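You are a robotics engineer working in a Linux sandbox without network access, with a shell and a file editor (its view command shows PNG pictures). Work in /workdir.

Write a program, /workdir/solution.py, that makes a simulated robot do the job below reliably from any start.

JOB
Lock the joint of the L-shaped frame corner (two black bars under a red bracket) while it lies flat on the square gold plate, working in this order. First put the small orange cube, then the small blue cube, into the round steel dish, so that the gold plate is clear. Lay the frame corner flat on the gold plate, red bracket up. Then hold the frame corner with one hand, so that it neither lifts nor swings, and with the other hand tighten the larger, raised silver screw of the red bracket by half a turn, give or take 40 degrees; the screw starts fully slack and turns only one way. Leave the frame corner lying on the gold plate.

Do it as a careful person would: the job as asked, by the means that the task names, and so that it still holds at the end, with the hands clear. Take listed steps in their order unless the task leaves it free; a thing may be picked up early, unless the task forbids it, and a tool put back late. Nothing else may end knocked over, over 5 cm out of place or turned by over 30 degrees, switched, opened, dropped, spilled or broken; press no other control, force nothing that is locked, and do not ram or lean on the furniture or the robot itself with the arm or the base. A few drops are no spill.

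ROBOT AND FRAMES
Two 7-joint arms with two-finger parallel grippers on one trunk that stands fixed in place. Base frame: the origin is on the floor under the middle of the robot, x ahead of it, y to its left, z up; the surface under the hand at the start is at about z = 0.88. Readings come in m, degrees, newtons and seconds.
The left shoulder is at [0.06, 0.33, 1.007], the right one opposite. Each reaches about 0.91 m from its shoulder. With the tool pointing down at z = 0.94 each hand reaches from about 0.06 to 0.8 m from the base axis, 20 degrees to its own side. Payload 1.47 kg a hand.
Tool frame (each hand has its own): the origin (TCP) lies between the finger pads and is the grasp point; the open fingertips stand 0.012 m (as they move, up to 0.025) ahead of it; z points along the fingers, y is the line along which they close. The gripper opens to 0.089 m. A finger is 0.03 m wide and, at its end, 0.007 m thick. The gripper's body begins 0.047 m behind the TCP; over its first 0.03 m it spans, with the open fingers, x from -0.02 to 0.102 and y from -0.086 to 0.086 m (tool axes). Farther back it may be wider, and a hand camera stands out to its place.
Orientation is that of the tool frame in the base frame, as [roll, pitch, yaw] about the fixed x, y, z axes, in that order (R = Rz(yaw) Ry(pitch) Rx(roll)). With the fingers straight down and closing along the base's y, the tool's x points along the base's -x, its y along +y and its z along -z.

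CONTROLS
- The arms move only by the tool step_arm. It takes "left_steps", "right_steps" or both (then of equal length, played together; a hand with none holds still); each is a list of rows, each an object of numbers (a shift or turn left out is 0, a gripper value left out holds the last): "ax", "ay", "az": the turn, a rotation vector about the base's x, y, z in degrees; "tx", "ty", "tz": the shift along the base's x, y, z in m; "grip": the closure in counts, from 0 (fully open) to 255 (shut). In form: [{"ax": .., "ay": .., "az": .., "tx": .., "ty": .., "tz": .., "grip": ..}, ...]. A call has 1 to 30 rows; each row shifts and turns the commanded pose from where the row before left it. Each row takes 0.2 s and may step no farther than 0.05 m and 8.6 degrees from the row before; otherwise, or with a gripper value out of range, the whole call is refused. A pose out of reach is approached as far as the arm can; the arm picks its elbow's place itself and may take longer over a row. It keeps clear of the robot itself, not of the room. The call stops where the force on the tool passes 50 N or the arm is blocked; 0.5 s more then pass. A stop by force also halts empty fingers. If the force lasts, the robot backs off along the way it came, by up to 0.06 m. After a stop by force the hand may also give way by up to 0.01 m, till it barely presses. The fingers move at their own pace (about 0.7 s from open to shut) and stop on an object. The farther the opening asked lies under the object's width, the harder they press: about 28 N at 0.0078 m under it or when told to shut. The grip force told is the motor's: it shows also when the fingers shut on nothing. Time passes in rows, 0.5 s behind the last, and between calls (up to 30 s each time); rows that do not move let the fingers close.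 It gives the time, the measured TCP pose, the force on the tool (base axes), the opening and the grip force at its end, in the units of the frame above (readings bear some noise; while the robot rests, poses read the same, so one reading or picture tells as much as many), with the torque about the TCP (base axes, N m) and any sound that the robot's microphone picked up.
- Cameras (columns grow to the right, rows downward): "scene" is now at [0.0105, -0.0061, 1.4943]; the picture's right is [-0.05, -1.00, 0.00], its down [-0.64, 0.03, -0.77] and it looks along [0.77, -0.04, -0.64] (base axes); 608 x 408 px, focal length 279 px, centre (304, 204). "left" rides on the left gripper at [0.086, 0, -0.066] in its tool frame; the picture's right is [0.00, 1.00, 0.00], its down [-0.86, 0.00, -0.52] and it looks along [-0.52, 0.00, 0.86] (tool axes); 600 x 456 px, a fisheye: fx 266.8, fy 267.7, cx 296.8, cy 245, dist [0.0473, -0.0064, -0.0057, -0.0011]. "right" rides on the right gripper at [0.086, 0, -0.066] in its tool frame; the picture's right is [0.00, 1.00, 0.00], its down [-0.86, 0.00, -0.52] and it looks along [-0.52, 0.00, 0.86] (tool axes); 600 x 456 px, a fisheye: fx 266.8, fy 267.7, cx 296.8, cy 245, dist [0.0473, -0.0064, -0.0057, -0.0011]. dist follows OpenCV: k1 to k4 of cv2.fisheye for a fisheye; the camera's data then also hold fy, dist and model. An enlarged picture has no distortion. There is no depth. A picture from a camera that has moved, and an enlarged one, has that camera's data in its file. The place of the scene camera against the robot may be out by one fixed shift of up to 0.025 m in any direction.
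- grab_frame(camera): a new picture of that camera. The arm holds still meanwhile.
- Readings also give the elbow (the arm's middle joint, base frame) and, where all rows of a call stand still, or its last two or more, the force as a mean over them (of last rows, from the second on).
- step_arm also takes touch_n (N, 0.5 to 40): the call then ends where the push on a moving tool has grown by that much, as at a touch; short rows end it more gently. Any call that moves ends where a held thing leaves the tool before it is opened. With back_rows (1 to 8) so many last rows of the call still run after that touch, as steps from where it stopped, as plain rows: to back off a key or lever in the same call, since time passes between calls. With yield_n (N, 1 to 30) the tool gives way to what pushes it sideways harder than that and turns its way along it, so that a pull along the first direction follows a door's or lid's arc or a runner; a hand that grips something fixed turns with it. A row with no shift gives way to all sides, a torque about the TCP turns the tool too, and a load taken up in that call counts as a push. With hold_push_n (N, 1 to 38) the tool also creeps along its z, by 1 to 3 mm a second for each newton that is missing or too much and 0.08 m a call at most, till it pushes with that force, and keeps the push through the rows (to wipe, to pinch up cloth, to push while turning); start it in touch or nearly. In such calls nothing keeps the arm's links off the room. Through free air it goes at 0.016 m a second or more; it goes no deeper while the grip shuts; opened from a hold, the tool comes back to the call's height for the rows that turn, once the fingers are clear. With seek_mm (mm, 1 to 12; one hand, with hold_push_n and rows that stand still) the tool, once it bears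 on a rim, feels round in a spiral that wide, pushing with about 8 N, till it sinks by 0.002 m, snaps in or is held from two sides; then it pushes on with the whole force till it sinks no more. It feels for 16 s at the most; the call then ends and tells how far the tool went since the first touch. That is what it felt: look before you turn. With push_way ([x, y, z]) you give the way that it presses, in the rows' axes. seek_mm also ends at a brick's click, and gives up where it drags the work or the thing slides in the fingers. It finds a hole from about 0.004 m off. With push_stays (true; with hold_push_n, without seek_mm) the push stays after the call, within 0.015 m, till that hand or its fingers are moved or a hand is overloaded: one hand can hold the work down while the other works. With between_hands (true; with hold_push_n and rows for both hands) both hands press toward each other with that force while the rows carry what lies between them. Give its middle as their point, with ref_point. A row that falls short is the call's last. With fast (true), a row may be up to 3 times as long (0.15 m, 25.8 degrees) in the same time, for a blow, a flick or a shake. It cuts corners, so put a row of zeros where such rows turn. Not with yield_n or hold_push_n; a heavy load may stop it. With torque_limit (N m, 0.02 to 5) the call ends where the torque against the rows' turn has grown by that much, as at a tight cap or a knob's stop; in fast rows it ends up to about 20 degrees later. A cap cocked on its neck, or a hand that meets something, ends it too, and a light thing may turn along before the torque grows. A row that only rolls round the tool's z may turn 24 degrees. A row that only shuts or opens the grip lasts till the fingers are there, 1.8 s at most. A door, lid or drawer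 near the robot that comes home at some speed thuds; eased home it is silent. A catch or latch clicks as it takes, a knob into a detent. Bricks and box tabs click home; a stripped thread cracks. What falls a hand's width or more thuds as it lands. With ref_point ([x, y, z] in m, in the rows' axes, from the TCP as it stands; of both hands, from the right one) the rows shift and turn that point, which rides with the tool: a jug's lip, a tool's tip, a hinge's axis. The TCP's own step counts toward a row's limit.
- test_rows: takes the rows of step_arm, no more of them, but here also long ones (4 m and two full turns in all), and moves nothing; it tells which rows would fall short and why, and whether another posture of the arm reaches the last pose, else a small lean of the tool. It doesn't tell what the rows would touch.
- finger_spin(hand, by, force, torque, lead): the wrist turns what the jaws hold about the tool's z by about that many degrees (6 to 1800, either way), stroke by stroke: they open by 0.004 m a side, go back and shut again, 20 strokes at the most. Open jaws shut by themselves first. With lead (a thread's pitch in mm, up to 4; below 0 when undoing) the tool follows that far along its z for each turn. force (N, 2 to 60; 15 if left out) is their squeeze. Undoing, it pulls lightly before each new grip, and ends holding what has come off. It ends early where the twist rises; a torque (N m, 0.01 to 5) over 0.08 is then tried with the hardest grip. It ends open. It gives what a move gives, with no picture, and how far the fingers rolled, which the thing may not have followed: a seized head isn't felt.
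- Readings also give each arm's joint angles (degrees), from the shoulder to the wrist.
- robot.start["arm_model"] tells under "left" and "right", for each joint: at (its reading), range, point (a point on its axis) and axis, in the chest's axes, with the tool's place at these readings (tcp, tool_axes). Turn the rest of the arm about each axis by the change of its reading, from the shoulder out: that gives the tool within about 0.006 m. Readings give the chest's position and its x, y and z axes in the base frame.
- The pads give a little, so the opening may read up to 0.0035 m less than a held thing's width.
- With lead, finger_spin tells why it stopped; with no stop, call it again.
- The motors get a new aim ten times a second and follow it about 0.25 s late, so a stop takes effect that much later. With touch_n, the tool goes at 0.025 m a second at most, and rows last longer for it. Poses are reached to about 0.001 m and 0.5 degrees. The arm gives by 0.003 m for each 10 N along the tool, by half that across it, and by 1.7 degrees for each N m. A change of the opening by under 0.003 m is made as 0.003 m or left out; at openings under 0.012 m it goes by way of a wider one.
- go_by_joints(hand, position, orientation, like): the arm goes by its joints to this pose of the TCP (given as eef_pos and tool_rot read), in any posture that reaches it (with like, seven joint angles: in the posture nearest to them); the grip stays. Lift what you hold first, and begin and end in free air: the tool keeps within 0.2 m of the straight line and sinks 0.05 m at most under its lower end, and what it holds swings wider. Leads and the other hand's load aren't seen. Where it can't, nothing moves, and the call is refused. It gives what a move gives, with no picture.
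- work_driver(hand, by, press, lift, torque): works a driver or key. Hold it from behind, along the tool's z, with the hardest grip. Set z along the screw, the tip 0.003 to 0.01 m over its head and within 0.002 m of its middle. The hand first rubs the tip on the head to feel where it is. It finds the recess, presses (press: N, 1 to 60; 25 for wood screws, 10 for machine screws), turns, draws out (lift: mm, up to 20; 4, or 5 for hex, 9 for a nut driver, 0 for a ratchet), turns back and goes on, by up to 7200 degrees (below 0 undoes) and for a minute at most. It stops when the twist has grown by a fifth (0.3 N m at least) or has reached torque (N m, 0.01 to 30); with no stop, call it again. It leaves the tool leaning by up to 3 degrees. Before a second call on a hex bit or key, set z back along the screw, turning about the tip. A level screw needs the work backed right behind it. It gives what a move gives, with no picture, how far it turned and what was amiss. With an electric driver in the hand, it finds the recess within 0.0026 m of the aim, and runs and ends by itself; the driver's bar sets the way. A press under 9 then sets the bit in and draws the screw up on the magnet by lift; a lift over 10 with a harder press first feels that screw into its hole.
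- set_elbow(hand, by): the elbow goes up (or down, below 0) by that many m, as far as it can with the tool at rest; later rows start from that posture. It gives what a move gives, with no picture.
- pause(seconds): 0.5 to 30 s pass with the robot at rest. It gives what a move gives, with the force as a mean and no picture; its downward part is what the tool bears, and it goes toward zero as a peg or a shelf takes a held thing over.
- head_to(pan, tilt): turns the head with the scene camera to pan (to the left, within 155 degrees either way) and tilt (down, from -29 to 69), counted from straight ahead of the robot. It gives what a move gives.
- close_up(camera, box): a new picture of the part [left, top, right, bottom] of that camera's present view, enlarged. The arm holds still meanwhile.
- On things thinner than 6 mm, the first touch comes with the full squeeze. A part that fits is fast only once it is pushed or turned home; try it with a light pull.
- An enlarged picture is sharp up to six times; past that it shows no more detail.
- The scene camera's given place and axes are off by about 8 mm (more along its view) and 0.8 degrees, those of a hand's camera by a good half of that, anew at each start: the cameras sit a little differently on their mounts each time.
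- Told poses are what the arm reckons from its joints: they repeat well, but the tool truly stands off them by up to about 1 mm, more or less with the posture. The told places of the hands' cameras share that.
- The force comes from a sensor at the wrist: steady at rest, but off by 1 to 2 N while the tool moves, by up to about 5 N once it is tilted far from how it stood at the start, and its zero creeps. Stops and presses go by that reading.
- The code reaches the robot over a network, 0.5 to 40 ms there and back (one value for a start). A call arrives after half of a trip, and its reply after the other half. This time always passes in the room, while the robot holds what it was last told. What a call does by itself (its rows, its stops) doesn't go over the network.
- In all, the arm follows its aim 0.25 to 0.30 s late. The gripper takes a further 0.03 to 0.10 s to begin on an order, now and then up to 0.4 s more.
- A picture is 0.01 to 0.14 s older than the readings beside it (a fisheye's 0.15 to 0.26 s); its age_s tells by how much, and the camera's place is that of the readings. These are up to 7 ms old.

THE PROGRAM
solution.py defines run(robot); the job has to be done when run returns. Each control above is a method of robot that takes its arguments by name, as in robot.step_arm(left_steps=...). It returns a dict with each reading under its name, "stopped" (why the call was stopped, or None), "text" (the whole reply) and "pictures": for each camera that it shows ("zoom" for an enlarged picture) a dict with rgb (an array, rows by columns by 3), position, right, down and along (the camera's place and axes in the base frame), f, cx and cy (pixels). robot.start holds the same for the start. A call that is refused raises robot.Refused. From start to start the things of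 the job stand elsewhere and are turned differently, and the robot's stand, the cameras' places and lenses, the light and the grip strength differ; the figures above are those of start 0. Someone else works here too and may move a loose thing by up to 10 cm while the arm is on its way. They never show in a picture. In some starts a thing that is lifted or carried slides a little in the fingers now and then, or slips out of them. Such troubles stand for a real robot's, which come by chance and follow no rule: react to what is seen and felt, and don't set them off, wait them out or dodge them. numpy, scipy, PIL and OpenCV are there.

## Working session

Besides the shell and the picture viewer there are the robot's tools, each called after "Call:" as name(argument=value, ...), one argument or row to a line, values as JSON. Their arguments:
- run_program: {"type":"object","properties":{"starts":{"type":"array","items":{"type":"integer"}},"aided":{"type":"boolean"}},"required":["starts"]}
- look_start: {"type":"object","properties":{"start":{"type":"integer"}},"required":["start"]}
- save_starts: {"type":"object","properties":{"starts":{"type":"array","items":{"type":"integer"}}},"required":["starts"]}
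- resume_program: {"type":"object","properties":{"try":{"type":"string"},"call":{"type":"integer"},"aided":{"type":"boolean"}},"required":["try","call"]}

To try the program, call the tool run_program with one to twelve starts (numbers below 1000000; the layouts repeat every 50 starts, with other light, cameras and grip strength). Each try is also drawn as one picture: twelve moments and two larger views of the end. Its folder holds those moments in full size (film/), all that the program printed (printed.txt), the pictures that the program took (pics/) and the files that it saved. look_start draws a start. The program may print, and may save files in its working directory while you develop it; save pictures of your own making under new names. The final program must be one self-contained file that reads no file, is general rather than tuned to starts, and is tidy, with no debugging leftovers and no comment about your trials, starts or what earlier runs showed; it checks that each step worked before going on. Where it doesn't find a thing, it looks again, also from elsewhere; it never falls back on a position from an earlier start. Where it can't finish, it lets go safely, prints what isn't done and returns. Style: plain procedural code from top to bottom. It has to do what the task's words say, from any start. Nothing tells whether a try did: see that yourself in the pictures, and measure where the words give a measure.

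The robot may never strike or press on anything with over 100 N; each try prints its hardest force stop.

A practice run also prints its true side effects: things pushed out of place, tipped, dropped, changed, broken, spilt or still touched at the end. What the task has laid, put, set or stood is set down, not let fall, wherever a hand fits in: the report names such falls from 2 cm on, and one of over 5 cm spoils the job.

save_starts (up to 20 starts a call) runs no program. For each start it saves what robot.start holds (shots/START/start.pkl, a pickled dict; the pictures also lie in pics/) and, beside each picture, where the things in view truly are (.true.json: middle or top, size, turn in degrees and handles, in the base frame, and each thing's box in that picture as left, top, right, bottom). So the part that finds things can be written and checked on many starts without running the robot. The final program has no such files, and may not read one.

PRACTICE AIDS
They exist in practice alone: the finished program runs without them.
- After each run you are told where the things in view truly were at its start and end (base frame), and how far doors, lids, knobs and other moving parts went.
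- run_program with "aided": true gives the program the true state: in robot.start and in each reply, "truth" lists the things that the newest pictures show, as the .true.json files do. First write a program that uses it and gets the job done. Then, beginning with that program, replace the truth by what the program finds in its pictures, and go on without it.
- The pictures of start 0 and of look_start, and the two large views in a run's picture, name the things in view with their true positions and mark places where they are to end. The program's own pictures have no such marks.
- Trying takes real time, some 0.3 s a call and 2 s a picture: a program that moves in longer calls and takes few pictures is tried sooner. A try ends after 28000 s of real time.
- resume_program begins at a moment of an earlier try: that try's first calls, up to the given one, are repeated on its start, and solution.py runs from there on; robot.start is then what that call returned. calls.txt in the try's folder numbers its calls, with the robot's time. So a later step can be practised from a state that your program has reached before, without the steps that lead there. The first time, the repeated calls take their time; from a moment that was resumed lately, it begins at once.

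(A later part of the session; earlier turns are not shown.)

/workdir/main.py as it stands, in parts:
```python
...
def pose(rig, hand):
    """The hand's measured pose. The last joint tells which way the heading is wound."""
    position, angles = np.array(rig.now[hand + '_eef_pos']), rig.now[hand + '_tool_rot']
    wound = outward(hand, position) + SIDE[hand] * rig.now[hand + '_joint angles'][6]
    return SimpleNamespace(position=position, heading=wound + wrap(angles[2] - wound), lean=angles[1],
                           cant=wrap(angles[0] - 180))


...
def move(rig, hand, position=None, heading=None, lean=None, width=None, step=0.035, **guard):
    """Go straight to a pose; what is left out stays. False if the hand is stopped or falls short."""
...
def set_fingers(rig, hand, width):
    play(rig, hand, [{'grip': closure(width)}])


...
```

Call:
run_program(
  starts=[312,313,314,315,316,317,318,319,407,411,414,406],
  aided=true,
)

```text
start 312: the program ran to its end; ended at 306 s after 195 calls; force stops 0; side effects: none; picture: runs/047_start312/film.png
truly, at the start (base frame, m): orange test cube middle [0.52, 0.02, 0.891], turned -90.0 degrees; steel parts dish middle [0.699, 0.069, 0.901], turned 159.0 degrees; blue test cube middle [0.48, 0.08, 0.891], turned -90.0 degrees; frame corner middle [0.492, -0.117, 0.889], turned -20.0 degrees; gold build plate top [0.5, 0.05, 0.881], turned -90.0 degrees; frame corner screw middle [0.46, -0.138, 0.902], turned to 0.0 degrees (shut 0.0, open 1440.0); gold build plate middle [0.5, 0.05, 0.881], turned -90.0 degrees; spares case latch middle [0.656, -0.28, 0.965], slid to 0.0 (shut 0.0, open 0.026); spares case lid middle [0.716, -0.323, 0.977], turned to -0.0 degrees (shut 0.0, open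 96.0)
truly, at the end (base frame, m): orange test cube middle [0.725, 0.058, 0.904], turned -112.0 degrees; steel parts dish middle [0.699, 0.069, 0.901], turned 159.0 degrees; blue test cube middle [0.678, 0.078, 0.904], turned -112.0 degrees; frame corner middle [0.5, 0.051, 0.891], turned -180.0 degrees; gold build plate top [0.5, 0.05, 0.881], turned -90.0 degrees; frame corner screw middle [0.522, 0.082, 0.903], turned to 182.3 degrees (shut 0.0, open 1440.0); glass wash jar middle [0.64, 0.47, 0.925], turned -90.0 degrees; spares case latch middle [0.656, -0.28, 0.965], slid to 0.0 (shut 0.0, open 0.026)
truly, parts that move: frame corner screw turns from 0 (shut) to 1440 (open) degrees: 0 at the start, 0 to 182.3 on the way, 182.3 at the end; spares case latch slides from 0 (shut) to 26 (open) mm: 0 at the start, 0 to 0 on the way, 0 at the end; spares case lid turns from 0 (shut) to 96 (open) degrees: -0 at the start, -0 to -0 on the way, -0 at the end; filament dryer dial turns from 0 (shut) to 180 (open) degrees: 0 at the start, 0 to 0 on the way, 0 at the end
Done: the screw is tightened by 182 degrees.

start 313: the program ran to its end; ended at 315 s after 205 calls; force stops 0; side effects: none; picture: runs/047_start313/film.png
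truly, at the start (base frame, m): orange test cube middle [0.52, -0.03, 0.891], turned -90.0 degrees; steel parts dish middle [0.659, -0.069, 0.901], turned 102.0 degrees; blue test cube middle [0.48, 0.03, 0.891], turned -90.0 degrees; frame corner middle [0.373, -0.086, 0.889], turned -83.0 degrees; gold build plate top [0.5, 0.0, 0.881], turned -90.0 degrees; frame corner screw middle [0.339, -0.068, 0.902], turned to 0.0 degrees (shut 0.0, open 1440.0); gold build plate middle [0.5, 0.0, 0.881], turned -90.0 degrees; spares case latch middle [0.656, -0.33, 0.965], slid to 0.0 (shut 0.0, open 0.026)
truly, at the end (base frame, m): orange test cube middle [0.683, -0.057, 0.904], turned -66.0 degrees; steel parts dish middle [0.659, -0.069, 0.901], turned 102.0 degrees; blue test cube middle [0.636, -0.078, 0.904], turned -66.0 degrees; frame corner middle [0.499, -0.002, 0.891], turned 179.0 degrees; gold build plate top [0.5, 0.0, 0.881], turned -90.0 degrees; frame corner screw middle [0.521, 0.028, 0.903], turned to 188.2 degrees (shut 0.0, open 1440.0); spares case latch middle [0.656, -0.33, 0.965], slid to 0.0 (shut 0.0, open 0.026); glass wash jar middle [0.64, 0.42, 0.925], turned -90.0 degrees
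truly, parts that move: frame corner screw turns from 0 (shut) to 1440 (open) degrees: 0 at the start, 0 to 188.2 on the way, 188.2 at the end; spares case latch slides from 0 (shut) to 26 (open) mm: 0 at the start, 0 to 0 on the way, 0 at the end; spares case lid turns from 0 (shut) to 96 (open) degrees: -0 at the start, -0 to -0 on the way, -0 at the end; side camera turns from -40 (shut) to 40 (open) degrees: -0 at the start, -0 to -0 on the way, -0 at the end; filament dryer dial turns from 0 (shut) to 180 (open) degrees: 0 at the start, 0 to 0 on the way, 0 at the end
Done: the screw is tightened by 188 degrees.

start 314: the program ran to its end; ended at 321 s after 207 calls; force stops 0; side effects: none; picture: runs/047_start314/film.png
truly, at the start (base frame, m): orange test cube middle [0.47, 0.02, 0.891], turned -90.0 degrees; steel parts dish middle [0.65, 0.156, 0.901], turned -157.0 degrees; blue test cube middle [0.43, 0.08, 0.891], turned -90.0 degrees; frame corner middle [0.611, -0.058, 0.889], turned -13.0 degrees; gold build plate top [0.45, 0.05, 0.881], turned -90.0 degrees; gold build plate middle [0.45, 0.05, 0.881], turned -90.0 degrees; spares case latch middle [0.606, -0.28, 0.965], slid to 0.0 (shut 0.0, open 0.026); spares case lid middle [0.666, -0.323, 0.977], turned to -0.0 degrees (shut 0.0, open 96.0)
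truly, at the end (base frame, m): orange test cube middle [0.673, 0.147, 0.904], turned -107.0 degrees; steel parts dish middle [0.65, 0.156, 0.901], turned -157.0 degrees; blue test cube middle [0.628, 0.161, 0.904], turned -107.0 degrees; frame corner middle [0.448, 0.047, 0.891], turned 179.0 degrees; gold build plate top [0.45, 0.05, 0.881], turned -90.0 degrees; frame corner screw middle [0.47, 0.078, 0.903], turned to 174.2 degrees (shut 0.0, open 1440.0); spares case latch middle [0.606, -0.28, 0.965], slid to 0.0 (shut 0.0, open 0.026); glass wash jar middle [0.59, 0.47, 0.925], turned -90.0 degrees; spares case lid middle [0.666, -0.323, 0.977], turned to -0.0 degrees (shut 0.0, open 96.0)
truly, parts that move: spares case latch slides from 0 (shut) to 26 (open) mm: 0 at the start, 0 to 0 on the way, 0 at the end; spares case lid turns from 0 (shut) to 96 (open) degrees: -0 at the start, -0 to -0 on the way, -0 at the end; frame corner screw turns from 0 (shut) to 1440 (open) degrees: 0 at the start, 0 to 174.2 on the way, 174.2 at the end; filament dryer dial turns from 0 (shut) to 180 (open) degrees: 0 at the start, 0 to 0 on the way, 0 at the end; filament dryer lid turns from 0 (shut) to 105 (open) degrees: -0 at the start, -0 to -0 on the way, -0 at the end
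Done: the screw is tightened by 175 degrees.

start 315: the program ran to its end; ended at 2800 s after 2100 calls; force stops 0; side effects: none; picture: runs/047_start315/film.png
truly, at the start (base frame, m): orange test cube middle [0.47, 0.02, 0.891], turned -90.0 degrees; steel parts dish middle [0.611, 0.067, 0.901], turned 175.0 degrees; blue test cube middle [0.43, 0.08, 0.891], turned -90.0 degrees; frame corner middle [0.308, 0.031, 0.889], turned -91.0 degrees; gold build plate top [0.45, 0.05, 0.881], turned -90.0 degrees; frame corner screw middle [0.277, 0.054, 0.902], turned to -0.0 degrees (shut 0.0, open 1440.0); gold build plate middle [0.45, 0.05, 0.881], turned -90.0 degrees; spares case latch middle [0.606, -0.28, 0.965], slid to 0.0 (shut 0.0, open 0.026); spares case lid middle [0.666, -0.323, 0.977], turned to -0.0 degrees (shut 0.0, open 96.0); spares case middle [0.664, -0.321, 0.924], turned -125.0 degrees
truly, at the end (base frame, m): orange test cube middle [0.634, 0.054, 0.904], turned -116.0 degrees; steel parts dish middle [0.611, 0.067, 0.901], turned 175.0 degrees; blue test cube middle [0.59, 0.076, 0.904], turned -116.0 degrees; frame corner middle [0.413, 0.061, 0.891], turned -169.0 degrees; gold build plate top [0.407, 0.073, 0.881], turned -72.0 degrees; frame corner screw middle [0.429, 0.096, 0.903], turned to 162.3 degrees (shut 0.0, open 1440.0); spares case latch middle [0.606, -0.28, 0.965], slid to 0.0 (shut 0.0, open 0.026); glass wash jar middle [0.59, 0.47, 0.925], turned -90.0 degrees; spares case lid middle [0.666, -0.323, 0.977], turned to -0.0 degrees (shut 0.0, open 96.0); gold build plate middle [0.407, 0.073, 0.881], turned -72.0 degrees
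truly, parts that move: frame corner screw turns from 0 (shut) to 1440 (open) degrees: -0 at the start, -0 to 162.3 on the way, 162.3 at the end; spares case latch slides from 0 (shut) to 26 (open) mm: 0 at the start, 0 to 0 on the way, 0 at the end; spares case lid turns from 0 (shut) to 96 (open) degrees: -0 at the start, -0 to -0 on the way, -0 at the end; filament dryer dial turns from 0 (shut) to 180 (open) degrees: 0 at the start, 0 to 0 on the way, 0 at the end
Done: the screw is tightened by 162 degrees.

start 316: the program ran to its end; ended at 321 s after 208 calls; force stops 0; side effects: none; picture: runs/047_start316/film.png
truly, at the start (base frame, m): orange test cube middle [0.42, 0.02, 0.891], turned -90.0 degrees; steel parts dish middle [0.54, -0.062, 0.901], turned 91.0 degrees; blue test cube middle [0.38, 0.08, 0.891], turned -90.0 degrees; frame corner middle [0.343, -0.247, 0.889], turned 34.0 degrees; gold build plate top [0.4, 0.05, 0.881], turned -90.0 degrees; frame corner screw middle [0.343, -0.285, 0.902], turned to 0.0 degrees (shut 0.0, open 1440.0); spares case latch middle [0.556, -0.28, 0.965], slid to 0.0 (shut 0.0, open 0.026); gold build plate middle [0.4, 0.05, 0.881], turned -90.0 degrees; spares case lid middle [0.616, -0.323, 0.977], turned to -0.0 degrees (shut 0.0, open 96.0); spares case middle [0.614, -0.321, 0.924], turned -125.0 degrees
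truly, at the end (base frame, m): orange test cube middle [0.564, -0.049, 0.904], turned -61.0 degrees; steel parts dish middle [0.54, -0.062, 0.901], turned 91.0 degrees; blue test cube middle [0.518, -0.074, 0.904], turned -151.0 degrees; frame corner middle [0.399, 0.049, 0.891], turned -180.0 degrees; gold build plate top [0.4, 0.05, 0.881], turned -90.0 degrees; frame corner screw middle [0.421, 0.08, 0.903], turned to 180.6 degrees (shut 0.0, open 1440.0); spares case latch middle [0.556, -0.28, 0.965], slid to 0.0 (shut 0.0, open 0.026); glass wash jar middle [0.54, 0.47, 0.925], turned -90.0 degrees; spares case lid middle [0.616, -0.323, 0.977], turned to -0.0 degrees (shut 0.0, open 96.0); spares case middle [0.614, -0.321, 0.924], turned -125.0 degrees; wire brush middle [0.54, 0.69, 0.9], turned -87.0 degrees
truly, parts that move: frame corner screw turns from 0 (shut) to 1440 (open) degrees: 0 at the start, 0 to 180.6 on the way, 180.6 at the end; spares case latch slides from 0 (shut) to 26 (open) mm: 0 at the start, 0 to 0 on the way, 0 at the end; spares case lid turns from 0 (shut) to 96 (open) degrees: -0 at the start, -0 to -0 on the way, -0 at the end; side camera turns from -40 (shut) to 40 (open) degrees: -0 at the start, -0 to -0 on the way, -0 at the end; filament dryer dial turns from 0 (shut) to 180 (open) degrees: 0 at the start, 0 to 0 on the way, 0 at the end; printer door turns from 0 (shut) to 100 (open) degrees: 57.1 at the start, 57.1 to 57.1 on the way, 57.1 at the end
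Done: the screw is tightened by 180 degrees.

start 317: the program ran to its end; ended at 325 s after 212 calls; force stops 0; side effects: none; picture: runs/047_start317/film.png
truly, at the start (base frame, m): orange test cube middle [0.52, 0.02, 0.891], turned -90.0 degrees; steel parts dish middle [0.674, 0.098, 0.901], turned 97.0 degrees; blue test cube middle [0.48, 0.08, 0.891], turned -90.0 degrees; frame corner middle [0.472, -0.133, 0.889], turned -177.0 degrees; gold build plate top [0.5, 0.05, 0.881], turned -90.0 degrees; gold build plate middle [0.5, 0.05, 0.881], turned -90.0 degrees; spares case latch middle [0.656, -0.28, 0.965], slid to 0.0 (shut 0.0, open 0.026)
truly, at the end (base frame, m): orange test cube middle [0.698, 0.089, 0.904], turned -111.0 degrees; steel parts dish middle [0.674, 0.098, 0.901], turned 97.0 degrees; blue test cube middle [0.652, 0.107, 0.904], turned -111.0 degrees; frame corner middle [0.501, 0.05, 0.891], turned -179.0 degrees; gold build plate top [0.5, 0.05, 0.881], turned -90.0 degrees; frame corner screw middle [0.522, 0.082, 0.903], turned to 179.0 degrees (shut 0.0, open 1440.0); glass wash jar middle [0.64, 0.47, 0.925], turned -90.0 degrees; spares case latch middle [0.656, -0.28, 0.965], slid to 0.0 (shut 0.0, open 0.026)
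truly, parts that move: spares case latch slides from 0 (shut) to 26 (open) mm: 0 at the start, 0 to 0 on the way, 0 at the end; spares case lid turns from 0 (shut) to 96 (open) degrees: -0 at the start, -0 to -0 on the way, -0 at the end; frame corner screw turns from 0 (shut) to 1440 (open) degrees: -0 at the start, -0 to 179 on the way, 179 at the end; filament dryer dial turns from 0 (shut) to 180 (open) degrees: 0 at the start, 0 to 0 on the way, 0 at the end; filament dryer lid turns from 0 (shut) to 105 (open) degrees: -0 at the start, -0 to -0 on the way, -0 at the end
80 !! STOP stopped in row 3 (left hand): the held thing left the tool; the commanded pose is now the measured one
Done: the screw is tightened by 178 degrees.

start 318: the program ran to its end; ended at 301 s after 196 calls; force stops 0; side effects: none; picture: runs/047_start318/film.png
truly, at the start (base frame, m): orange test cube middle [0.47, 0.02, 0.891], turned -90.0 degrees; steel parts dish middle [0.602, 0.078, 0.901], turned -175.0 degrees; blue test cube middle [0.43, 0.08, 0.891], turned -90.0 degrees; frame corner middle [0.437, -0.218, 0.889], turned 44.0 degrees; gold build plate top [0.45, 0.05, 0.881], turned -90.0 degrees; frame corner screw middle [0.443, -0.256, 0.902], turned to -0.0 degrees (shut 0.0, open 1440.0); gold build plate middle [0.45, 0.05, 0.881], turned -90.0 degrees; spares case latch middle [0.606, -0.28, 0.965], slid to 0.0 (shut 0.0, open 0.026); spares case lid middle [0.666, -0.323, 0.977], turned to -0.0 degrees (shut 0.0, open 96.0)
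truly, at the end (base frame, m): orange test cube middle [0.628, 0.066, 0.904], turned -115.0 degrees; steel parts dish middle [0.602, 0.078, 0.901], turned -175.0 degrees; blue test cube middle [0.581, 0.088, 0.904], turned -115.0 degrees; frame corner middle [0.451, 0.05, 0.891], turned -180.0 degrees; gold build plate top [0.45, 0.05, 0.881], turned -90.0 degrees; frame corner screw middle [0.473, 0.081, 0.903], turned to 180.5 degrees (shut 0.0, open 1440.0); spares case latch middle [0.606, -0.28, 0.965], slid to 0.0 (shut 0.0, open 0.026); glass wash jar middle [0.59, 0.47, 0.925], turned -90.0 degrees; spares case lid middle [0.666, -0.323, 0.977], turned to -0.0 degrees (shut 0.0, open 96.0)
truly, parts that move: frame corner screw turns from 0 (shut) to 1440 (open) degrees: -0 at the start, -0 to 180.5 on the way, 180.5 at the end; spares case latch slides from 0 (shut) to 26 (open) mm: 0 at the start, 0 to 0 on the way, 0 at the end; spares case lid turns from 0 (shut) to 96 (open) degrees: -0 at the start, -0 to -0 on the way, -0 at the end; filament dryer dial turns from 0 (shut) to 180 (open) degrees: 0 at the start, 0 to 0 on the way, 0 at the end; printer door turns from 0 (shut) to 100 (open) degrees: 57.1 at the start, 57.1 to 57.1 on the way, 57.1 at the end
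Done: the screw is tightened by 180 degrees.

start 319: the program ran to its end; ended at 317 s after 198 calls; force stops 0; side effects: none; picture: runs/047_start319/film.png
truly, at the start (base frame, m): orange test cube middle [0.47, -0.03, 0.891], turned -90.0 degrees; steel parts dish middle [0.66, -0.031, 0.901], turned -31.0 degrees; blue test cube middle [0.43, 0.03, 0.891], turned -90.0 degrees; frame corner middle [0.355, -0.122, 0.889], turned -18.0 degrees; gold build plate top [0.45, 0.0, 0.881], turned -90.0 degrees; frame corner screw middle [0.324, -0.145, 0.902], turned to -0.0 degrees (shut 0.0, open 1440.0); gold build plate middle [0.45, 0.0, 0.881], turned -90.0 degrees; spares case latch middle [0.606, -0.33, 0.965], slid to 0.0 (shut 0.0, open 0.026); spares case lid middle [0.666, -0.373, 0.977], turned to -0.0 degrees (shut 0.0, open 96.0); glass wash jar middle [0.59, 0.42, 0.925], turned -90.0 degrees
truly, at the end (base frame, m): orange test cube middle [0.683, -0.045, 0.904], turned -121.0 degrees; steel parts dish middle [0.66, -0.031, 0.901], turned -31.0 degrees; blue test cube middle [0.639, -0.043, 0.904], turned -63.0 degrees; frame corner middle [0.453, 0.0, 0.891], turned -180.0 degrees; gold build plate top [0.45, 0.0, 0.881], turned -90.0 degrees; frame corner screw middle [0.475, 0.031, 0.903], turned to 179.1 degrees (shut 0.0, open 1440.0); spares case latch middle [0.606, -0.33, 0.965], slid to 0.0 (shut 0.0, open 0.026); glass wash jar middle [0.59, 0.42, 0.925], turned -90.0 degrees; spares case lid middle [0.666, -0.373, 0.977], turned to -0.0 degrees (shut 0.0, open 96.0); wire brush middle [0.59, 0.64, 0.9], turned -87.0 degrees
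truly, parts that move: frame corner screw turns from 0 (shut) to 1440 (open) degrees: -0 at the start, -0 to 179.1 on the way, 179.1 at the end; spares case latch slides from 0 (shut) to 26 (open) mm: 0 at the start, 0 to 0 on the way, 0 at the end; spares case lid turns from 0 (shut) to 96 (open) degrees: -0 at the start, -0 to -0 on the way, -0 at the end; filament dryer dial turns from 0 (shut) to 180 (open) degrees: 0 at the start, 0 to 0 on the way, 0 at the end
Done: the screw is tightened by 179 degrees.

start 407: the program ran to its end; ended at 373 s after 248 calls; force stops 0; side effects: none; picture: runs/047_start407/film.png
truly, at the start (base frame, m): orange test cube middle [0.52, 0.02, 0.891], turned -90.0 degrees; steel parts dish middle [0.723, 0.02, 0.901], turned -174.0 degrees; blue test cube middle [0.48, 0.08, 0.891], turned -90.0 degrees; frame corner middle [0.527, -0.115, 0.889], turned 24.0 degrees; gold build plate top [0.5, 0.05, 0.881], turned -90.0 degrees; gold build plate middle [0.5, 0.05, 0.881], turned -90.0 degrees; spares case latch middle [0.656, -0.28, 0.965], slid to 0.0 (shut 0.0, open 0.026)
truly, at the end (base frame, m): orange test cube middle [0.746, 0.009, 0.904], turned -115.0 degrees; steel parts dish middle [0.723, 0.02, 0.901], turned -174.0 degrees; blue test cube middle [0.7, 0.031, 0.904], turned -115.0 degrees; frame corner middle [0.5, 0.051, 0.891], turned 180.0 degrees; gold build plate top [0.5, 0.05, 0.881], turned -90.0 degrees; frame corner screw middle [0.522, 0.082, 0.903], turned to 178.1 degrees (shut 0.0, open 1440.0); glass wash jar middle [0.64, 0.47, 0.925], turned -90.0 degrees; spares case latch middle [0.656, -0.28, 0.965], slid to 0.0 (shut 0.0, open 0.026)
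truly, parts that move: spares case latch slides from 0 (shut) to 26 (open) mm: 0 at the start, 0 to 0 on the way, 0 at the end; spares case lid turns from 0 (shut) to 96 (open) degrees: -0 at the start, -0 to -0 on the way, -0 at the end; frame corner screw turns from 0 (shut) to 1440 (open) degrees: 0 at the start, 0 to 178.1 on the way, 178.1 at the end; filament dryer dial turns from 0 (shut) to 180 (open) degrees: 0 at the start, 0 to 0 on the way, 0 at the end; printer door turns from 0 (shut) to 100 (open) degrees: 57.1 at the start, 57.1 to 57.1 on the way, 57.1 at the end
81 !! STOP stopped in row 6 (left hand): the held thing left the tool; the commanded pose is now the measured one
Done: the screw is tightened by 180 degrees.

start 411: the program ran to its end; ended at 290 s after 195 calls; force stops 0; side effects: none; picture: runs/047_start411/film.png
truly, at the start (base frame, m): orange test cube middle [0.52, 0.07, 0.891], turned -90.0 degrees; steel parts dish middle [0.684, 0.067, 0.901], turned 109.0 degrees; blue test cube middle [0.48, 0.13, 0.891], turned -90.0 degrees; frame corner middle [0.426, -0.15, 0.889], turned -164.0 degrees; gold build plate top [0.5, 0.1, 0.881], turned -90.0 degrees; frame corner screw middle [0.438, -0.114, 0.902], turned to -0.0 degrees (shut 0.0, open 1440.0); gold build plate middle [0.5, 0.1, 0.881], turned -90.0 degrees; spares case latch middle [0.656, -0.23, 0.965], slid to 0.0 (shut 0.0, open 0.026); spares case lid middle [0.716, -0.273, 0.977], turned to -0.0 degrees (shut 0.0, open 96.0)
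truly, at the end (base frame, m): orange test cube middle [0.708, 0.056, 0.904], turned -113.0 degrees; steel parts dish middle [0.684, 0.067, 0.901], turned 109.0 degrees; blue test cube middle [0.66, 0.075, 0.904], turned -113.0 degrees; frame corner middle [0.501, 0.102, 0.891], turned 180.0 degrees; gold build plate top [0.5, 0.1, 0.881], turned -90.0 degrees; frame corner screw middle [0.523, 0.134, 0.903], turned to 169.3 degrees (shut 0.0, open 1440.0); glass wash jar middle [0.64, 0.52, 0.925], turned -90.0 degrees
truly, parts that move: frame corner screw turns from 0 (shut) to 1440 (open) degrees: -0 at the start, -0 to 169.3 on the way, 169.3 at the end; spares case latch slides from 0 (shut) to 26 (open) mm: 0 at the start, 0 to 0 on the way, 0 at the end; spares case lid turns from 0 (shut) to 96 (open) degrees: -0 at the start, -0 to -0 on the way, -0 at the end; filament dryer dial turns from 0 (shut) to 180 (open) degrees: 0 at the start, 0 to 0 on the way, 0 at the end
Done: the screw is tightened by 171 degrees.

start 414: the program ran to its end; ended at 311 s after 195 calls; force stops 0; side effects: none; picture: runs/047_start414/film.png
truly, at the start (base frame, m): orange test cube middle [0.47, 0.02, 0.891], turned -90.0 degrees; steel parts dish middle [0.65, 0.156, 0.901], turned -157.0 degrees; blue test cube middle [0.43, 0.08, 0.891], turned -90.0 degrees; frame corner middle [0.611, -0.058, 0.889], turned -13.0 degrees; gold build plate top [0.45, 0.05, 0.881], turned -90.0 degrees; gold build plate middle [0.45, 0.05, 0.881], turned -90.0 degrees; spares case latch middle [0.606, -0.28, 0.965], slid to 0.0 (shut 0.0, open 0.026); spares case lid middle [0.666, -0.323, 0.977], turned to -0.0 degrees (shut 0.0, open 96.0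); spares case middle [0.664, -0.321, 0.924], turned -125.0 degrees
truly, at the end (base frame, m): orange test cube middle [0.675, 0.148, 0.904], turned -106.0 degrees; steel parts dish middle [0.65, 0.156, 0.901], turned -157.0 degrees; blue test cube middle [0.627, 0.162, 0.904], turned -107.0 degrees; frame corner middle [0.45, 0.047, 0.891], turned -180.0 degrees; gold build plate top [0.45, 0.05, 0.881], turned -90.0 degrees; frame corner screw middle [0.471, 0.079, 0.903], turned to 183.1 degrees (shut 0.0, open 1440.0); spares case latch middle [0.606, -0.28, 0.965], slid to 0.0 (shut 0.0, open 0.026); glass wash jar middle [0.59, 0.47, 0.925], turned -90.0 degrees; spares case lid middle [0.666, -0.323, 0.977], turned to -0.0 degrees (shut 0.0, open 96.0)
truly, parts that move: spares case latch slides from 0 (shut) to 26 (open) mm: 0 at the start, 0 to 0 on the way, 0 at the end; spares case lid turns from 0 (shut) to 96 (open) degrees: -0 at the start, -0 to -0 on the way, -0 at the end; frame corner screw turns from 0 (shut) to 1440 (open) degrees: 0 at the start, 0 to 183.1 on the way, 183.1 at the end; filament dryer dial turns from 0 (shut) to 180 (open) degrees: 0 at the start, 0 to 0 on the way, 0 at the end; filament dryer lid turns from 0 (shut) to 105 (open) degrees: -0 at the start, -0 to -0 on the way, -0 at the end
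Done: the screw is tightened by 183 degrees.

start 406: the program ran to its end; ended at 291 s after 193 calls; force stops 0; side effects: none; picture: runs/047_start406/film.png
truly, at the start (base frame, m): orange test cube middle [0.47, 0.02, 0.891], turned -90.0 degrees; steel parts dish middle [0.668, 0.151, 0.901], turned 46.0 degrees; blue test cube middle [0.43, 0.08, 0.891], turned -90.0 degrees; frame corner middle [0.323, 0.035, 0.889], turned 99.0 degrees; gold build plate top [0.45, 0.05, 0.881], turned -90.0 degrees; frame corner screw middle [0.357, 0.018, 0.902], turned to 0.0 degrees (shut 0.0, open 1440.0); gold build plate middle [0.45, 0.05, 0.881], turned -90.0 degrees; spares case latch middle [0.606, -0.28, 0.965], slid to 0.0 (shut 0.0, open 0.026); glass wash jar middle [0.59, 0.47, 0.925], turned -90.0 degrees; spares case lid middle [0.666, -0.323, 0.977], turned to -0.0 degrees (shut 0.0, open 96.0)
truly, at the end (base frame, m): orange test cube middle [0.693, 0.144, 0.904], turned -106.0 degrees; steel parts dish middle [0.668, 0.151, 0.901], turned 46.0 degrees; blue test cube middle [0.646, 0.159, 0.904], turned -106.0 degrees; frame corner middle [0.452, 0.049, 0.891], turned 180.0 degrees; gold build plate top [0.45, 0.05, 0.881], turned -90.0 degrees; frame corner screw middle [0.475, 0.081, 0.903], turned to 182.8 degrees (shut 0.0, open 1440.0); glass wash jar middle [0.59, 0.47, 0.925], turned -90.0 degrees; spares case latch middle [0.606, -0.28, 0.965], slid to 0.0 (shut 0.0, open 0.026); spares case lid middle [0.666, -0.323, 0.977], turned to -0.0 degrees (shut 0.0, open 96.0)
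truly, parts that move: frame corner screw turns from 0 (shut) to 1440 (open) degrees: 0 at the start, 0 to 182.8 on the way, 182.8 at the end; spares case latch slides from 0 (shut) to 26 (open) mm: 0 at the start, 0 to 0 on the way, 0 at the end; spares case lid turns from 0 (shut) to 96 (open) degrees: -0 at the start, -0 to -0 on the way, -0 at the end; filament dryer dial turns from 0 (shut) to 180 (open) degrees: 0 at the start, 0 to 0 on the way, 0 at the end; filament dryer lid turns from 0 (shut) to 105 (open) degrees: -0 at the start, -0 to -0 on the way, -0 at the end
Done: the screw is tightened by 183 degrees.
```

```bash
cd /workdir && awk '/station/{f=1} f' runs/047_start315/log.txt | cut -c1-175 | sed -n 1,42p; grep -c . runs/047_start315/log.txt; grep "station\|take_hold" runs/047_start315/log.txt | cut -c1-150; grep -B6 -m1 station runs/047_start315/log.txt | cut -c1-170
```

```text
142 station [0.4744 0.0769 0.9273] [0.4746, 0.0772, 0.9273]
  144_zoom screw OK  m 1.13 q 1.87 d 0.19 [ 0.4744  0.077  60.1134] err [-0.6  0. ] true 0.0 turned 0.0
146 fingers [0.4741, 0.0771, 0.9273] 0.0083 21.4 F [-0.1, 1.5, -0.2] holder 0.0149 [-0.1, -1.2, 0.1] [0.02, 0.05, -0.08]
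148 fingers [0.4743, 0.0767, 0.9276] 0.0175 0.0 F [-0.1, 0.4, -0.3] holder 0.0149 [-0.4, 0.3, 0.0] [0.01, 0.0, 0.0]
  150_zoom screw OK  m 0.94 q 1.80 d 0.21 [ 0.4743  0.0769 60.2417] err [-0.7 -0.1] true 0.7 turned 0.0
156 press True [0.4744, 0.0766, 0.9346]
  158_zoom screw OK  m 0.45 q 1.51 d 0.18 [ 0.4742  0.077  58.5703] err [-0.8  0. ] true 0.8 turned -0.1
164 press True [0.4746, 0.0772, 0.9351]
  166_zoom screw OK  m 0.46 q 1.52 d 0.18 [ 0.4742  0.0769 57.3565] err [-0.8 -0.1] true 2.0 turned 1.5
172 press True [0.4739, 0.0771, 0.9366]
  174_zoom screw OK  m 0.46 q 1.50 d 0.18 [ 0.4741  0.0771 -2.3371] err [-0.9  0.1] true 2.0 turned 2.8
180 press True [0.4744, 0.0762, 0.9348]
  182_zoom screw OK  m 0.70 q 1.66 d 0.19 [ 0.4742  0.0768 -5.2446] err [-0.8 -0.2] true 4.7 turned 2.5
188 press True [0.4746, 0.077, 0.9356]
  190_zoom screw OK  m 0.53 q 1.54 d 0.19 [ 0.4741  0.0773 -5.8002] err [-0.9  0.3] true 4.8 turned 5.4
196 press True [0.4756, 0.0768, 0.9358]
  198_zoom screw OK  m 0.54 q 1.57 d 0.17 [ 0.4743  0.0768 -5.468 ] err [-0.7 -0.2] true 4.9 turned 5.9
204 press True [0.4744, 0.0768, 0.9359]
  206_zoom screw OK  m 0.66 q 1.71 d 0.21 [ 0.4742  0.077  -8.3667] err [-0.8 -0. ] true 8.4 turned 5.6
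212 press True [0.4746, 0.077, 0.9364]
  214_zoom screw OK  m 0.65 q 1.70 d 0.21 [  0.4742   0.0771 -12.1179] err [-0.8  0.1] true 13.0 turned 8.5
220 press True [0.4743, 0.0769, 0.9363]
  222_zoom screw OK  m 0.67 q 1.70 d 0.21 [ 0.4742  0.0768 47.4827] err [ 0.2 -0.2] true 13.0 turned 12.2
228 press True [0.474, 0.0771, 0.9359]
  230_zoom screw OK  m 0.68 q 1.71 d 0.22 [ 0.4743  0.0767 47.4431] err [-0.7 -0.3] true 13.1 turned 12.6
236 press True [0.474, 0.0767, 0.935]
  238_zoom screw OK  m 0.68 q 1.70 d 0.21 [  0.474    0.0772 -13.0357] err [-1.   0.2] true 13.1 turned 12.7
244 press True [0.4749, 0.0766, 0.9349]
  246_zoom screw OK  m 0.65 q 1.72 d 0.21 [ 0.4744  0.077  43.2472] err [-0.6 -0. ] true 17.8 turned 13.1
252 press True [0.4752, 0.0773, 0.9353]
  254_zoom screw OK  m 0.69 q 1.74 d 0.22 [ 0.4743  0.0767 36.9969] err [ 0.3 -0.3] true 23.6 turned 16.9
260 press True [0.4742, 0.0778, 0.936]
  262_zoom screw OK  m 0.69 q 1.73 d 0.22 [ 0.4743  0.0771 36.7437] err [0.3 0.1] true 23.7 turned 23.1
268 press True [0.4746, 0.0766, 0.9359]
  270_zoom screw OK  m 0.70 q 1.71 d 0.21 [ 0.4741  0.0769 36.885 ] err [ 0.1 -0.1] true 23.7 turned 23.4
276 press True [0.4741, 0.0766, 0.9355]
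  278_zoom screw OK  m 0.71 q 1.70 d 0.23 [  0.4741   0.0769 -23.0239] err [ 0.1 -0.1] true 23.8 turned 23.2
284 press True [0.4745, 0.0773, 0.9346]
  286_zoom screw OK  m 0.70 q 1.69 d 0.25 [ 0.4742  0.0769 31.7571] err [ 0.2 -0.1] true 29.1 turned 23.1
292 press True [0.4742, 0.0771, 0.9352]
  294_zoom screw OK  m 0.70 q 1.70 d 0.24 [ 0.474  0.077 31.458] err [0. 0.] true 29.2 turned 28.4
300 press True [0.4744, 0.077, 0.9356]
558
51 take_hold left ['orange cube'] -> True [0.4609, 0.0187, 0.9127] h -0 l -20 w 0.0201 21.6 F [0.0, 0.1, 0.1] T [-0.03, -0.02, 0.0] elb 1.30
79 take_hold left ['blue cube'] -> True [0.4211, 0.0776, 0.9132] h 1 l -20 w 0.0201 21.6 F [0.0, 0.1, 0.4] T [0.0, 0.0, 0.0] elb 1.30
105 take_hold left ['frame corner'] -> True [0.2771, 0.0238, 0.9104] h -91 l -15 w 0.0152 22.0 F [-0.4, 0.7, 1.4] T [0.12, 0.0, 0.05] elb 1.30
126 take_hold left ['frame corner'] -> True [0.3952, 0.0758, 0.9134] h -179 l 35 w 0.0152 21.5 F [-0.1, 0.4, 0.0] T [-0.05, -0.02, 0.0] elb 1.30
142 station [0.4744 0.0769 0.9273] [0.4746, 0.0772, 0.9273]
398 take_hold left ['frame corner'] -> True [0.433, 0.075, 0.9132] h 1 l -15 w 0.0152 21.8 F [0.1, -0.4, 0.1] T [0.02, 0.01, 0.02] elb 1.30
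419 take_hold left ['frame corner'] -> True [0.3866, 0.0811, 0.9128] h -177 l 35 w 0.0152 21.4 F [0.0, -0.2, 0.2] T [0.03, 0.0, 0.06] elb 1.30
435 station [0.4666 0.0852 0.9272] [0.4664, 0.0856, 0.9271]
691 take_hold left ['frame corner'] -> True [0.3862, 0.0801, 0.9131] h -178 l 35 w 0.0152 21.7 F [0.3, -0.3, 0.7] T [0.0, -0.04, 0.04] elb 1.30
707 station [0.4664 0.0832 0.9272] [0.4672, 0.0827, 0.927]
963 take_hold left ['frame corner'] -> True [0.4249, 0.08, 0.913] h 2 l -15 w 0.0152 21.6 F [-0.2, -0.7, 0.2] T [0.06, -0.01, 0.03] elb 1.30
984 take_hold left ['frame corner'] -> True [0.3771, 0.0802, 0.9125] h -171 l 35 w 0.0152 22.0 F [-0.4, -0.3, 0.1] T [0.02, -0.07, 0.04] elb 1.30
1000 station [0.4571 0.0921 0.9272] [0.4579, 0.0914, 0.9273]
1256 take_hold left ['frame corner'] -> True [0.3779, 0.0785, 0.913] h -172 l 35 w 0.0152 22.1 F [-0.3, -0.8, 0.3] T [0.03, -0.06, 0.05] elb 1.30
1272 station [0.4571 0.0909 0.9272] [0.4575, 0.0908, 0.9272]
1528 take_hold left ['frame corner'] -> True [0.4168, 0.0821, 0.913] h 9 l -15 w 0.0152 21.7 F [-0.6, -0.6, 0.3] T [0.07, -0.05, 0.03] elb 1.30
1549 take_hold left ['frame corner'] -> True [0.3505, 0.0838, 0.9129] h -170 l 35 w 0.0152 22.0 F [-0.4, -0.6, 0.3] T [0.02, -0.06, 0.06] elb 1.30
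1565 station [0.429  0.0983 0.9272] [0.4289, 0.0984, 0.9271]
1821 take_hold left ['frame corner'] -> True [0.3494, 0.0809, 0.9131] h -169 l 35 w 0.0152 21.7 F [-0.5, -0.7, 0.2] T [0.01, -0.08, 0.05] elb 1.30
1837 station [0.4289 0.0964 0.9273] [0.4289, 0.0957, 0.927]
  123_left frame corner OK  m 0.75 c 0.96 [0.4537 0.0455] 180.9 err [ 0.7 -1.5] yaw -0.1
126 take_hold left ['frame corner'] -> True [0.3952, 0.0758, 0.9134] h -179 l 35 w 0.0152 21.5 F [-0.1, 0.4, 0.0] T [-0.05, -0.02, 0.0] elb 1.30
  133_zoom screw OK  m 0.99 q 1.80 d 0.17 [0.4729 0.0772 1.1135] err [-2.1  0.2] true 0.0 turned 0.0
  136_zoom screw OK  m 0.59 q 1.65 d 0.21 [0.4738 0.0754 0.3076] err [-1.2 -1.6] true 0.0 turned 0.0
  139_zoom screw OK  m 1.11 q 1.85 d 0.16 [0.4731 0.0763 0.8762] err [-1.9 -0.7] true 0.0 turned 0.0
  mount [-5.4  3.2  2.7  4.9 -1.7  3.6] [0.4744 0.0769] miss 0.13
142 station [0.4744 0.0769 0.9273] [0.4746, 0.0772, 0.9273]
```

```bash
cd /workdir && ls *.py *.md *.txt 2>/dev/null | tr '\n' ' '; echo; grep -l "finger_spin\|work_driver" runs/*/solution.py | tr '\n' ' '; echo; grep -h "finger_spin\|work_driver" runs/*/solution.py | sort | uniq -c; ls runs | tr '\n' ' ' | cut -c1-1500; echo; for r in runs/0{37,39,41,45,47}_*; do python3 - $r <<'E'
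import sys,re
L=open(sys.argv[1]+'/log.txt').read()
g=re.findall(r'fingers \[.*?\] ([\d.]+) ([\d.]+) F',L)
t=[float(x) for x in re.findall(r'true ([-\d.]+) turned',L)][3:]
n=L.count('press ')
if n or float(g[0][1])<23.5: print(sys.argv[1][5:],'grip',g[0][1],'presses',n,[round(b-a) for a,b in zip(t,t[1:])][:14])
E
done
```

```text
cam.py chk.py devlib.py dv.py exp.py exp2.py exp3.py exp4.py harness.py lay.py main.py main_v1.py main_v2.py main_v3.py marg.py mc_grip.py mc_lean.py mont.py refit.py solution.py st.py summ.py t_close.py t_short.py ts.py tv.py 
runs/013_start7/solution.py runs/027_start4/solution.py 
      1         r=robot.finger_spin(hand='right',**kw); rig.now.update(r); p(kw); print('   ',[l for l in r['text'].split('\n') if not l.startswith(('left_','right_','chest','head','time'))])
      1         t=rig.now['time_s']; rig.now.update(robot.finger_spin(hand='right',by=45,force=60)); print('dt',rig.now['time_s']-t, rig.now['right_tool_rot'])
002_start0 003_start0 004_start0 005_start0 005_start1 005_start4 006_start0 007_start0 008_start0 009_start0 010_start0 011_start0 011_start2 011_start7 012_start7 013_start7 014_start7 015_start7 016_start7 017_start7 018_start7 019_start7 020_start7 021_start1 021_start3 021_start4 021_start5 021_start6 021_start7 022_start4 023_start4 024_start4 025_start4 026_start4 027_start4 028_start4 029_start4 030_start10 030_start11 030_start12 030_start13 030_start14 030_start15 030_start16 030_start17 030_start18 030_start4 030_start8 030_start9 031_start13 032_start13 033_start13 034_start13 035_start13 036_start13 037_start13 037_start19 037_start8 037_start9 038_start8 039_start50 039_start51 039_start52 039_start53 039_start54 039_start55 039_start56 039_start57 039_start58 039_start59 039_start60 039_start61 040_start100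 040_start101 040_start102 040_start103 040_start104 040_start105 040_start106 040_start107 040_start112 040_start113 040_start116 040_start117 041_start102 041_start103 041_start106 041_start112 041_start62 041_start63 041_start64 041_start65 041_start66 041_start67 041_start68 041_start69 042_start203 042_start208 042_start214 043_start214 044_start0 045_start300 045_start301 045_start302 045_start303 045_start304 045_start305 045_start306 045_start307 045_start308 045_start309 045_start310 045_start311 046_start352 046_start357 046_start364 046_start365 047_start312 047_start313 047_start314 047_start315 047_start316 047_start317 047_start318 047_start319 

037_start13 grip 21.0 presses 4 [1, 46, 46, 46, 46]
037_start9 grip 23.1 presses 4 [8, 8, 46, 46, 47, 23]
039_start52 grip 23.3 presses 0 [16, 14, 13, 16, 14, 17, 16, 17, 16, 16, 10, 9]
039_start56 grip 23.3 presses 0 [28, 29, 16, 33, 27, 29, 20]
041_start112 grip 21.8 presses 1 [18, 16, 17, 17, 19, 12, 18, 18, 17, 10, 3, 23]
045_start303 grip 22.9 presses 0 [32, 26, 28, 38, 41, 18]
045_start307 grip 21.8 presses 0 [29, 24, 24, 26, 26, 29, 12]
045_start308 grip 20.8 presses 4 [6, 46, 47, 46, 47]
047_start314 grip 22.7 presses 0 [32, 30, 40, 32, 23, 17]
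047_start315 grip 21.4 presses 203 [1, 0, 1, 0, 3, 0, 0, 4, 5, 0, 0, 0, 5, 6]
```

```bash
cd /workdir && for f in exp3.py exp4.py; do echo "== $f"; cut -c1-220 $f | head -50; done; for r in 013_start7 027_start4; do echo "== $r"; cut -c1-260 runs/$r/printed.txt | head -24; done
```

```text
== exp3.py

def run(robot):
    rig = SimpleNamespace(robot=robot, now=dict(robot.start), at={}, mount={}, turned=0)
    rig.now.update(robot.pause(seconds=0.5))
    def ang():
        r=robot.grab_frame(camera='right')
        return [t['now'] for t in r['truth'] if t['name']=='frame corner screw'][0]
    def st(rows,**kw): rig.now.update(robot.step_arm(right_steps=rows, **kw))
    def show(tag): print('  ',tag,np.round((pose(rig,'right').position-station)*1000,1),rig.now['right_tool_rot'],rig.now['right_wrist_force'],'L',rig.now['left_eef_pos'][:2],rig.now['stopped'],rig.now['time_s'])
    station=np.array([0.5251,0.0297,0.9262])
    a=ang()
    up=station+(0,0,0.008)
    move(rig,'right',up)
    for push,n in ((32,6),(26,6),(38,6),(20,2),(20,6)):
        move(rig,'right',up,24,0,0)
        st([{}]*12,hold_push_n=push,yield_n=1)
        show('push')
        st([dict(az=-47/n)]*n,hold_push_n=push)
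        show('roll')
        st([dict(tz=0.01)]*3)
        move(rig,'right',up,width=0.018)
        b=ang(); print('top',push,n,'%.1f'%(b-a)); a=b
    move(rig,'right',up+(0,0,0.04),0,0)
    for tilt in (1,2,3,5,8,12):
        try:
            st([dict(az=23.5*np.cos(np.radians(tilt)),ax=23.5*np.sin(np.radians(tilt)))]); print(tilt,'ok')
            move(rig,'right',None,0,0)
        except robot.Refused as e: print(tilt,'refused',e)
== exp4.py

def _run(robot):
    rig = SimpleNamespace(robot=robot, now=dict(robot.start), at={}, mount={}, hexagon=None, swept=0, turned=0)
    rig.robot.head_to(pan=0, tilt=50)
    for c in ('left','right','scene'):
        rig.at={}
        try: survey(rig,(c,))
        except Stuck as e: print('Stopped',c,e)
    for name in (PLATE,DISH,FRAME,BLUE):
        if name in rig.at: locate(rig,'left' if name!=FRAME else 'right',name)
    print('Done')
== 013_start7
start 251.8 h -22.3 screw 15.8 z [0.5212, 0.0804, 0.9273] w 0.0183 0.1 T -0.01 F [0.1, -0.3, -0.4]
{'by': 45, 'force': 60, 'torque': 0.3} 259.5 h -22.6 screw 17.0 z [0.5211, 0.0803, 0.9274] w 0.0152 0.1 T 0.0 F [-0.1, -0.2, -0.3]
    ['fingers rolled: 45.0', 'strokes: 1']
{'by': 45, 'force': 60, 'torque': 0.3} 267.1 h -22.5 screw 17.4 z [0.5209, 0.0805, 0.9274] w 0.0152 0.1 T 0.0 F [-0.2, -0.2, -0.4]
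    ['fingers rolled: 45.0', 'strokes: 1']
{'by': 45, 'force': 15} 274.8 h -22.3 screw 17.5 z [0.5205, 0.0806, 0.9267] w 0.0148 0.0 T 0.01 F [0.0, -0.2, -0.4]
    ['fingers rolled: 45.0', 'strokes: 1']
{'by': 45, 'force': 30, 'torque': 0.3} 282.8 h -22.6 screw 17.6 z [0.521, 0.0803, 0.9275] w 0.0148 0.1 T 0.0 F [-0.3, -0.3, -0.3]
    ['fingers rolled: 45.0', 'strokes: 1']
== 027_start4
A ['25.3 (z 0.9266)', '20.6 (z 0.9268)', '22.7 (z 0.9266)']
B ['26.3 (z 0.9266)', '14.0 (z 0.9268)', '30.6 (z 0.9268)']
I ['25.4 (z 0.9266)', '23.9 (z 0.9270)', '22.5 (z 0.9268)']
I2 ['13.5 (z 0.9269)', '21.0 (z 0.9269)', '24.1 (z 0.9269)']
I3 ['18.7 (z 0.9269)', '29.3 (z 0.9270)', '27.5 (z 0.9268)']
W ['21.6 (z 0.9270)', '20.6 (z 0.9265)', '19.1 (z 0.9269)']
R ['13.4 (z 0.9266)', '13.9 (z 0.9268)', '7.7 (z 0.9268)']
dt 1.400000000000034
dt 1.5
dt 1.6999999999999886
G ['29.3 (z 0.9266)', '24.4 (z 0.9268)', '1.4 (z 0.9271)']
dt 5.899999999999977 [179.7, -0.5, -6.7]
dt 6.199999999999989 [-180.0, -0.5, -8.8]
dt 5.900000000000034 [-179.8, -0.6, -10.6]
H ['2.0 (z 0.9272)', '1.6 (z 0.9272)', '2.2 (z 0.9272)']
```

```bash
cd /workdir && python3 - <<'E'
from PIL import Image
import glob
fs=sorted(glob.glob('runs/047_start315/pics/*zoom.png'))
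print(fs[:8])
fs2=sorted(glob.glob('runs/045_start308/pics/*zoom.png'))
sel=[fs[0],fs[3],fs[5],fs2[3]]
o=Image.new('RGB',(1200,300))
for i,f in enumerate(sel): o.paste(Image.open(f).resize((300,300)),(i*300,0))
o.save('z315.png')
E
grep "press\|station\|fingers" runs/045_start308/log.txt | cut -c1-160
```

```text
['runs/047_start315/pics/1001_zoom.png', 'runs/047_start315/pics/1055_zoom.png', 'runs/047_start315/pics/1058_zoom.png', 'runs/047_start315/pics/1061_zoom.png', 'runs/047_start315/pics/1066_zoom.png', 'runs/047_start315/pics/1072_zoom.png', 'runs/047_start315/pics/1080_zoom.png', 'runs/047_start315/pics/1088_zoom.png']
144 station [0.4224 0.08   0.9264] [0.4224, 0.0796, 0.9265]
148 fingers [0.4223, 0.0802, 0.9263] 0.0084 20.8 F [-0.4, -0.4, 0.1] holder 0.0149 [0.2, -0.3, 0.4] [0.04, 0.01, 0.04]
150 fingers [0.4224, 0.08, 0.9265] 0.018 0.1 F [0.2, -0.5, 0.1] holder 0.0149 [0.2, 0.0, 0.4] [0.05, 0.0, 0.03]
158 press True [0.4226, 0.0802, 0.9353]
166 press True [0.4228, 0.08, 0.9344]
174 press True [0.4233, 0.08, 0.9342]
182 press True [0.4224, 0.0803, 0.9338]
```

View /workdir/z315.png

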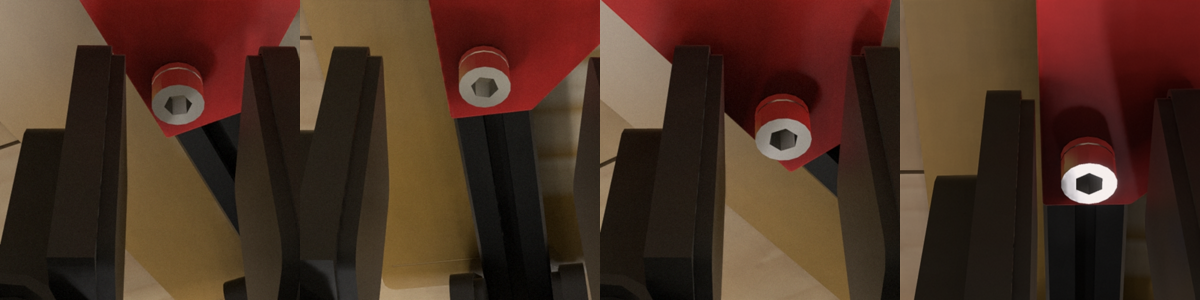

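```bash
cd /workdir && cat > expbase.py <<'E'

def setup(robot, st):
    global rig, station, ang, rows, show, last
    rig = SimpleNamespace(robot=robot, now=dict(robot.start), at={}, mount={}, turned=0)
    rig.now.update(robot.pause(seconds=0.5))
    station = np.array(st)
    def ang():
        r = robot.grab_frame(camera='right')
        return [t['now'] for t in r['truth'] if t['name'] == 'frame corner screw'][0]
    def rows(r, **kw): rig.now.update(robot.step_arm(right_steps=r, **kw))
    def show():
        n = rig.now
        return 'p%s r%s F%s T%s w%.4f %s' % (np.round((pose(rig, 'right').position - station) * 1000, 1), np.round([pose(rig,'right').cant, n['right_tool_rot'][1]],1), n['right_wrist_force'], n['right_torque'], n['right_gripper_width'], (n['stopped'] or '')[:30])
    last = [ang()]


def gain():
    last.append(ang())
    return '%.1f' % (last[-1] - last[-2])


def press(push=34, width=0, n=2, off=(0, 0, 0), heading=23.5, extra=0):
    up = station + (0, 0, 0.008) + off
    move(rig, 'right', up); move(rig, 'right', up, heading, 0, width)
    rows([{}] * 12, hold_push_n=push, yield_n=1)
    a = show()
    if extra:
        rows([dict(tz=-extra)]); rows([dict(az=-47 / n)] * n)
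    else:
        rows([dict(az=-47 / n)] * n, hold_push_n=push)
    b = show()
    rows([dict(tz=0.01)] * 4); move(rig, 'right', up, width=0.018)
    print('press', push, width, n, off, extra, '->', gain(), '|', a[:17], '|', b)


def pinch(dz=0, heading=23.5, n=2, by=47):
    move(rig, 'right', station + (0, 0, 0.003), heading, 0, 0.018); move(rig, 'right', station + (0, 0, dz))
    set_fingers(rig, 'right', 0)
    rows([dict(az=-by / n)] * n)
    b = show()
    set_fingers(rig, 'right', 0.018)
    print('pinch', dz, heading, n, '->', gain(), '|', b)
E
cat > exp5.py <<'E'

def run(robot):
    setup(robot, [0.4744, 0.0769, 0.9273])
    pinch(); pinch(-0.0008); pinch(0.002); pinch(n=12)
    press(); press(38); press(38, n=12); press(38, 0.004); press(38, 0.0065); press(38, extra=0.002); press(38, off=(0, 0.003, 0))
E
cat main.py expbase.py exp5.py > solution.py
```

```text
(no output)
```

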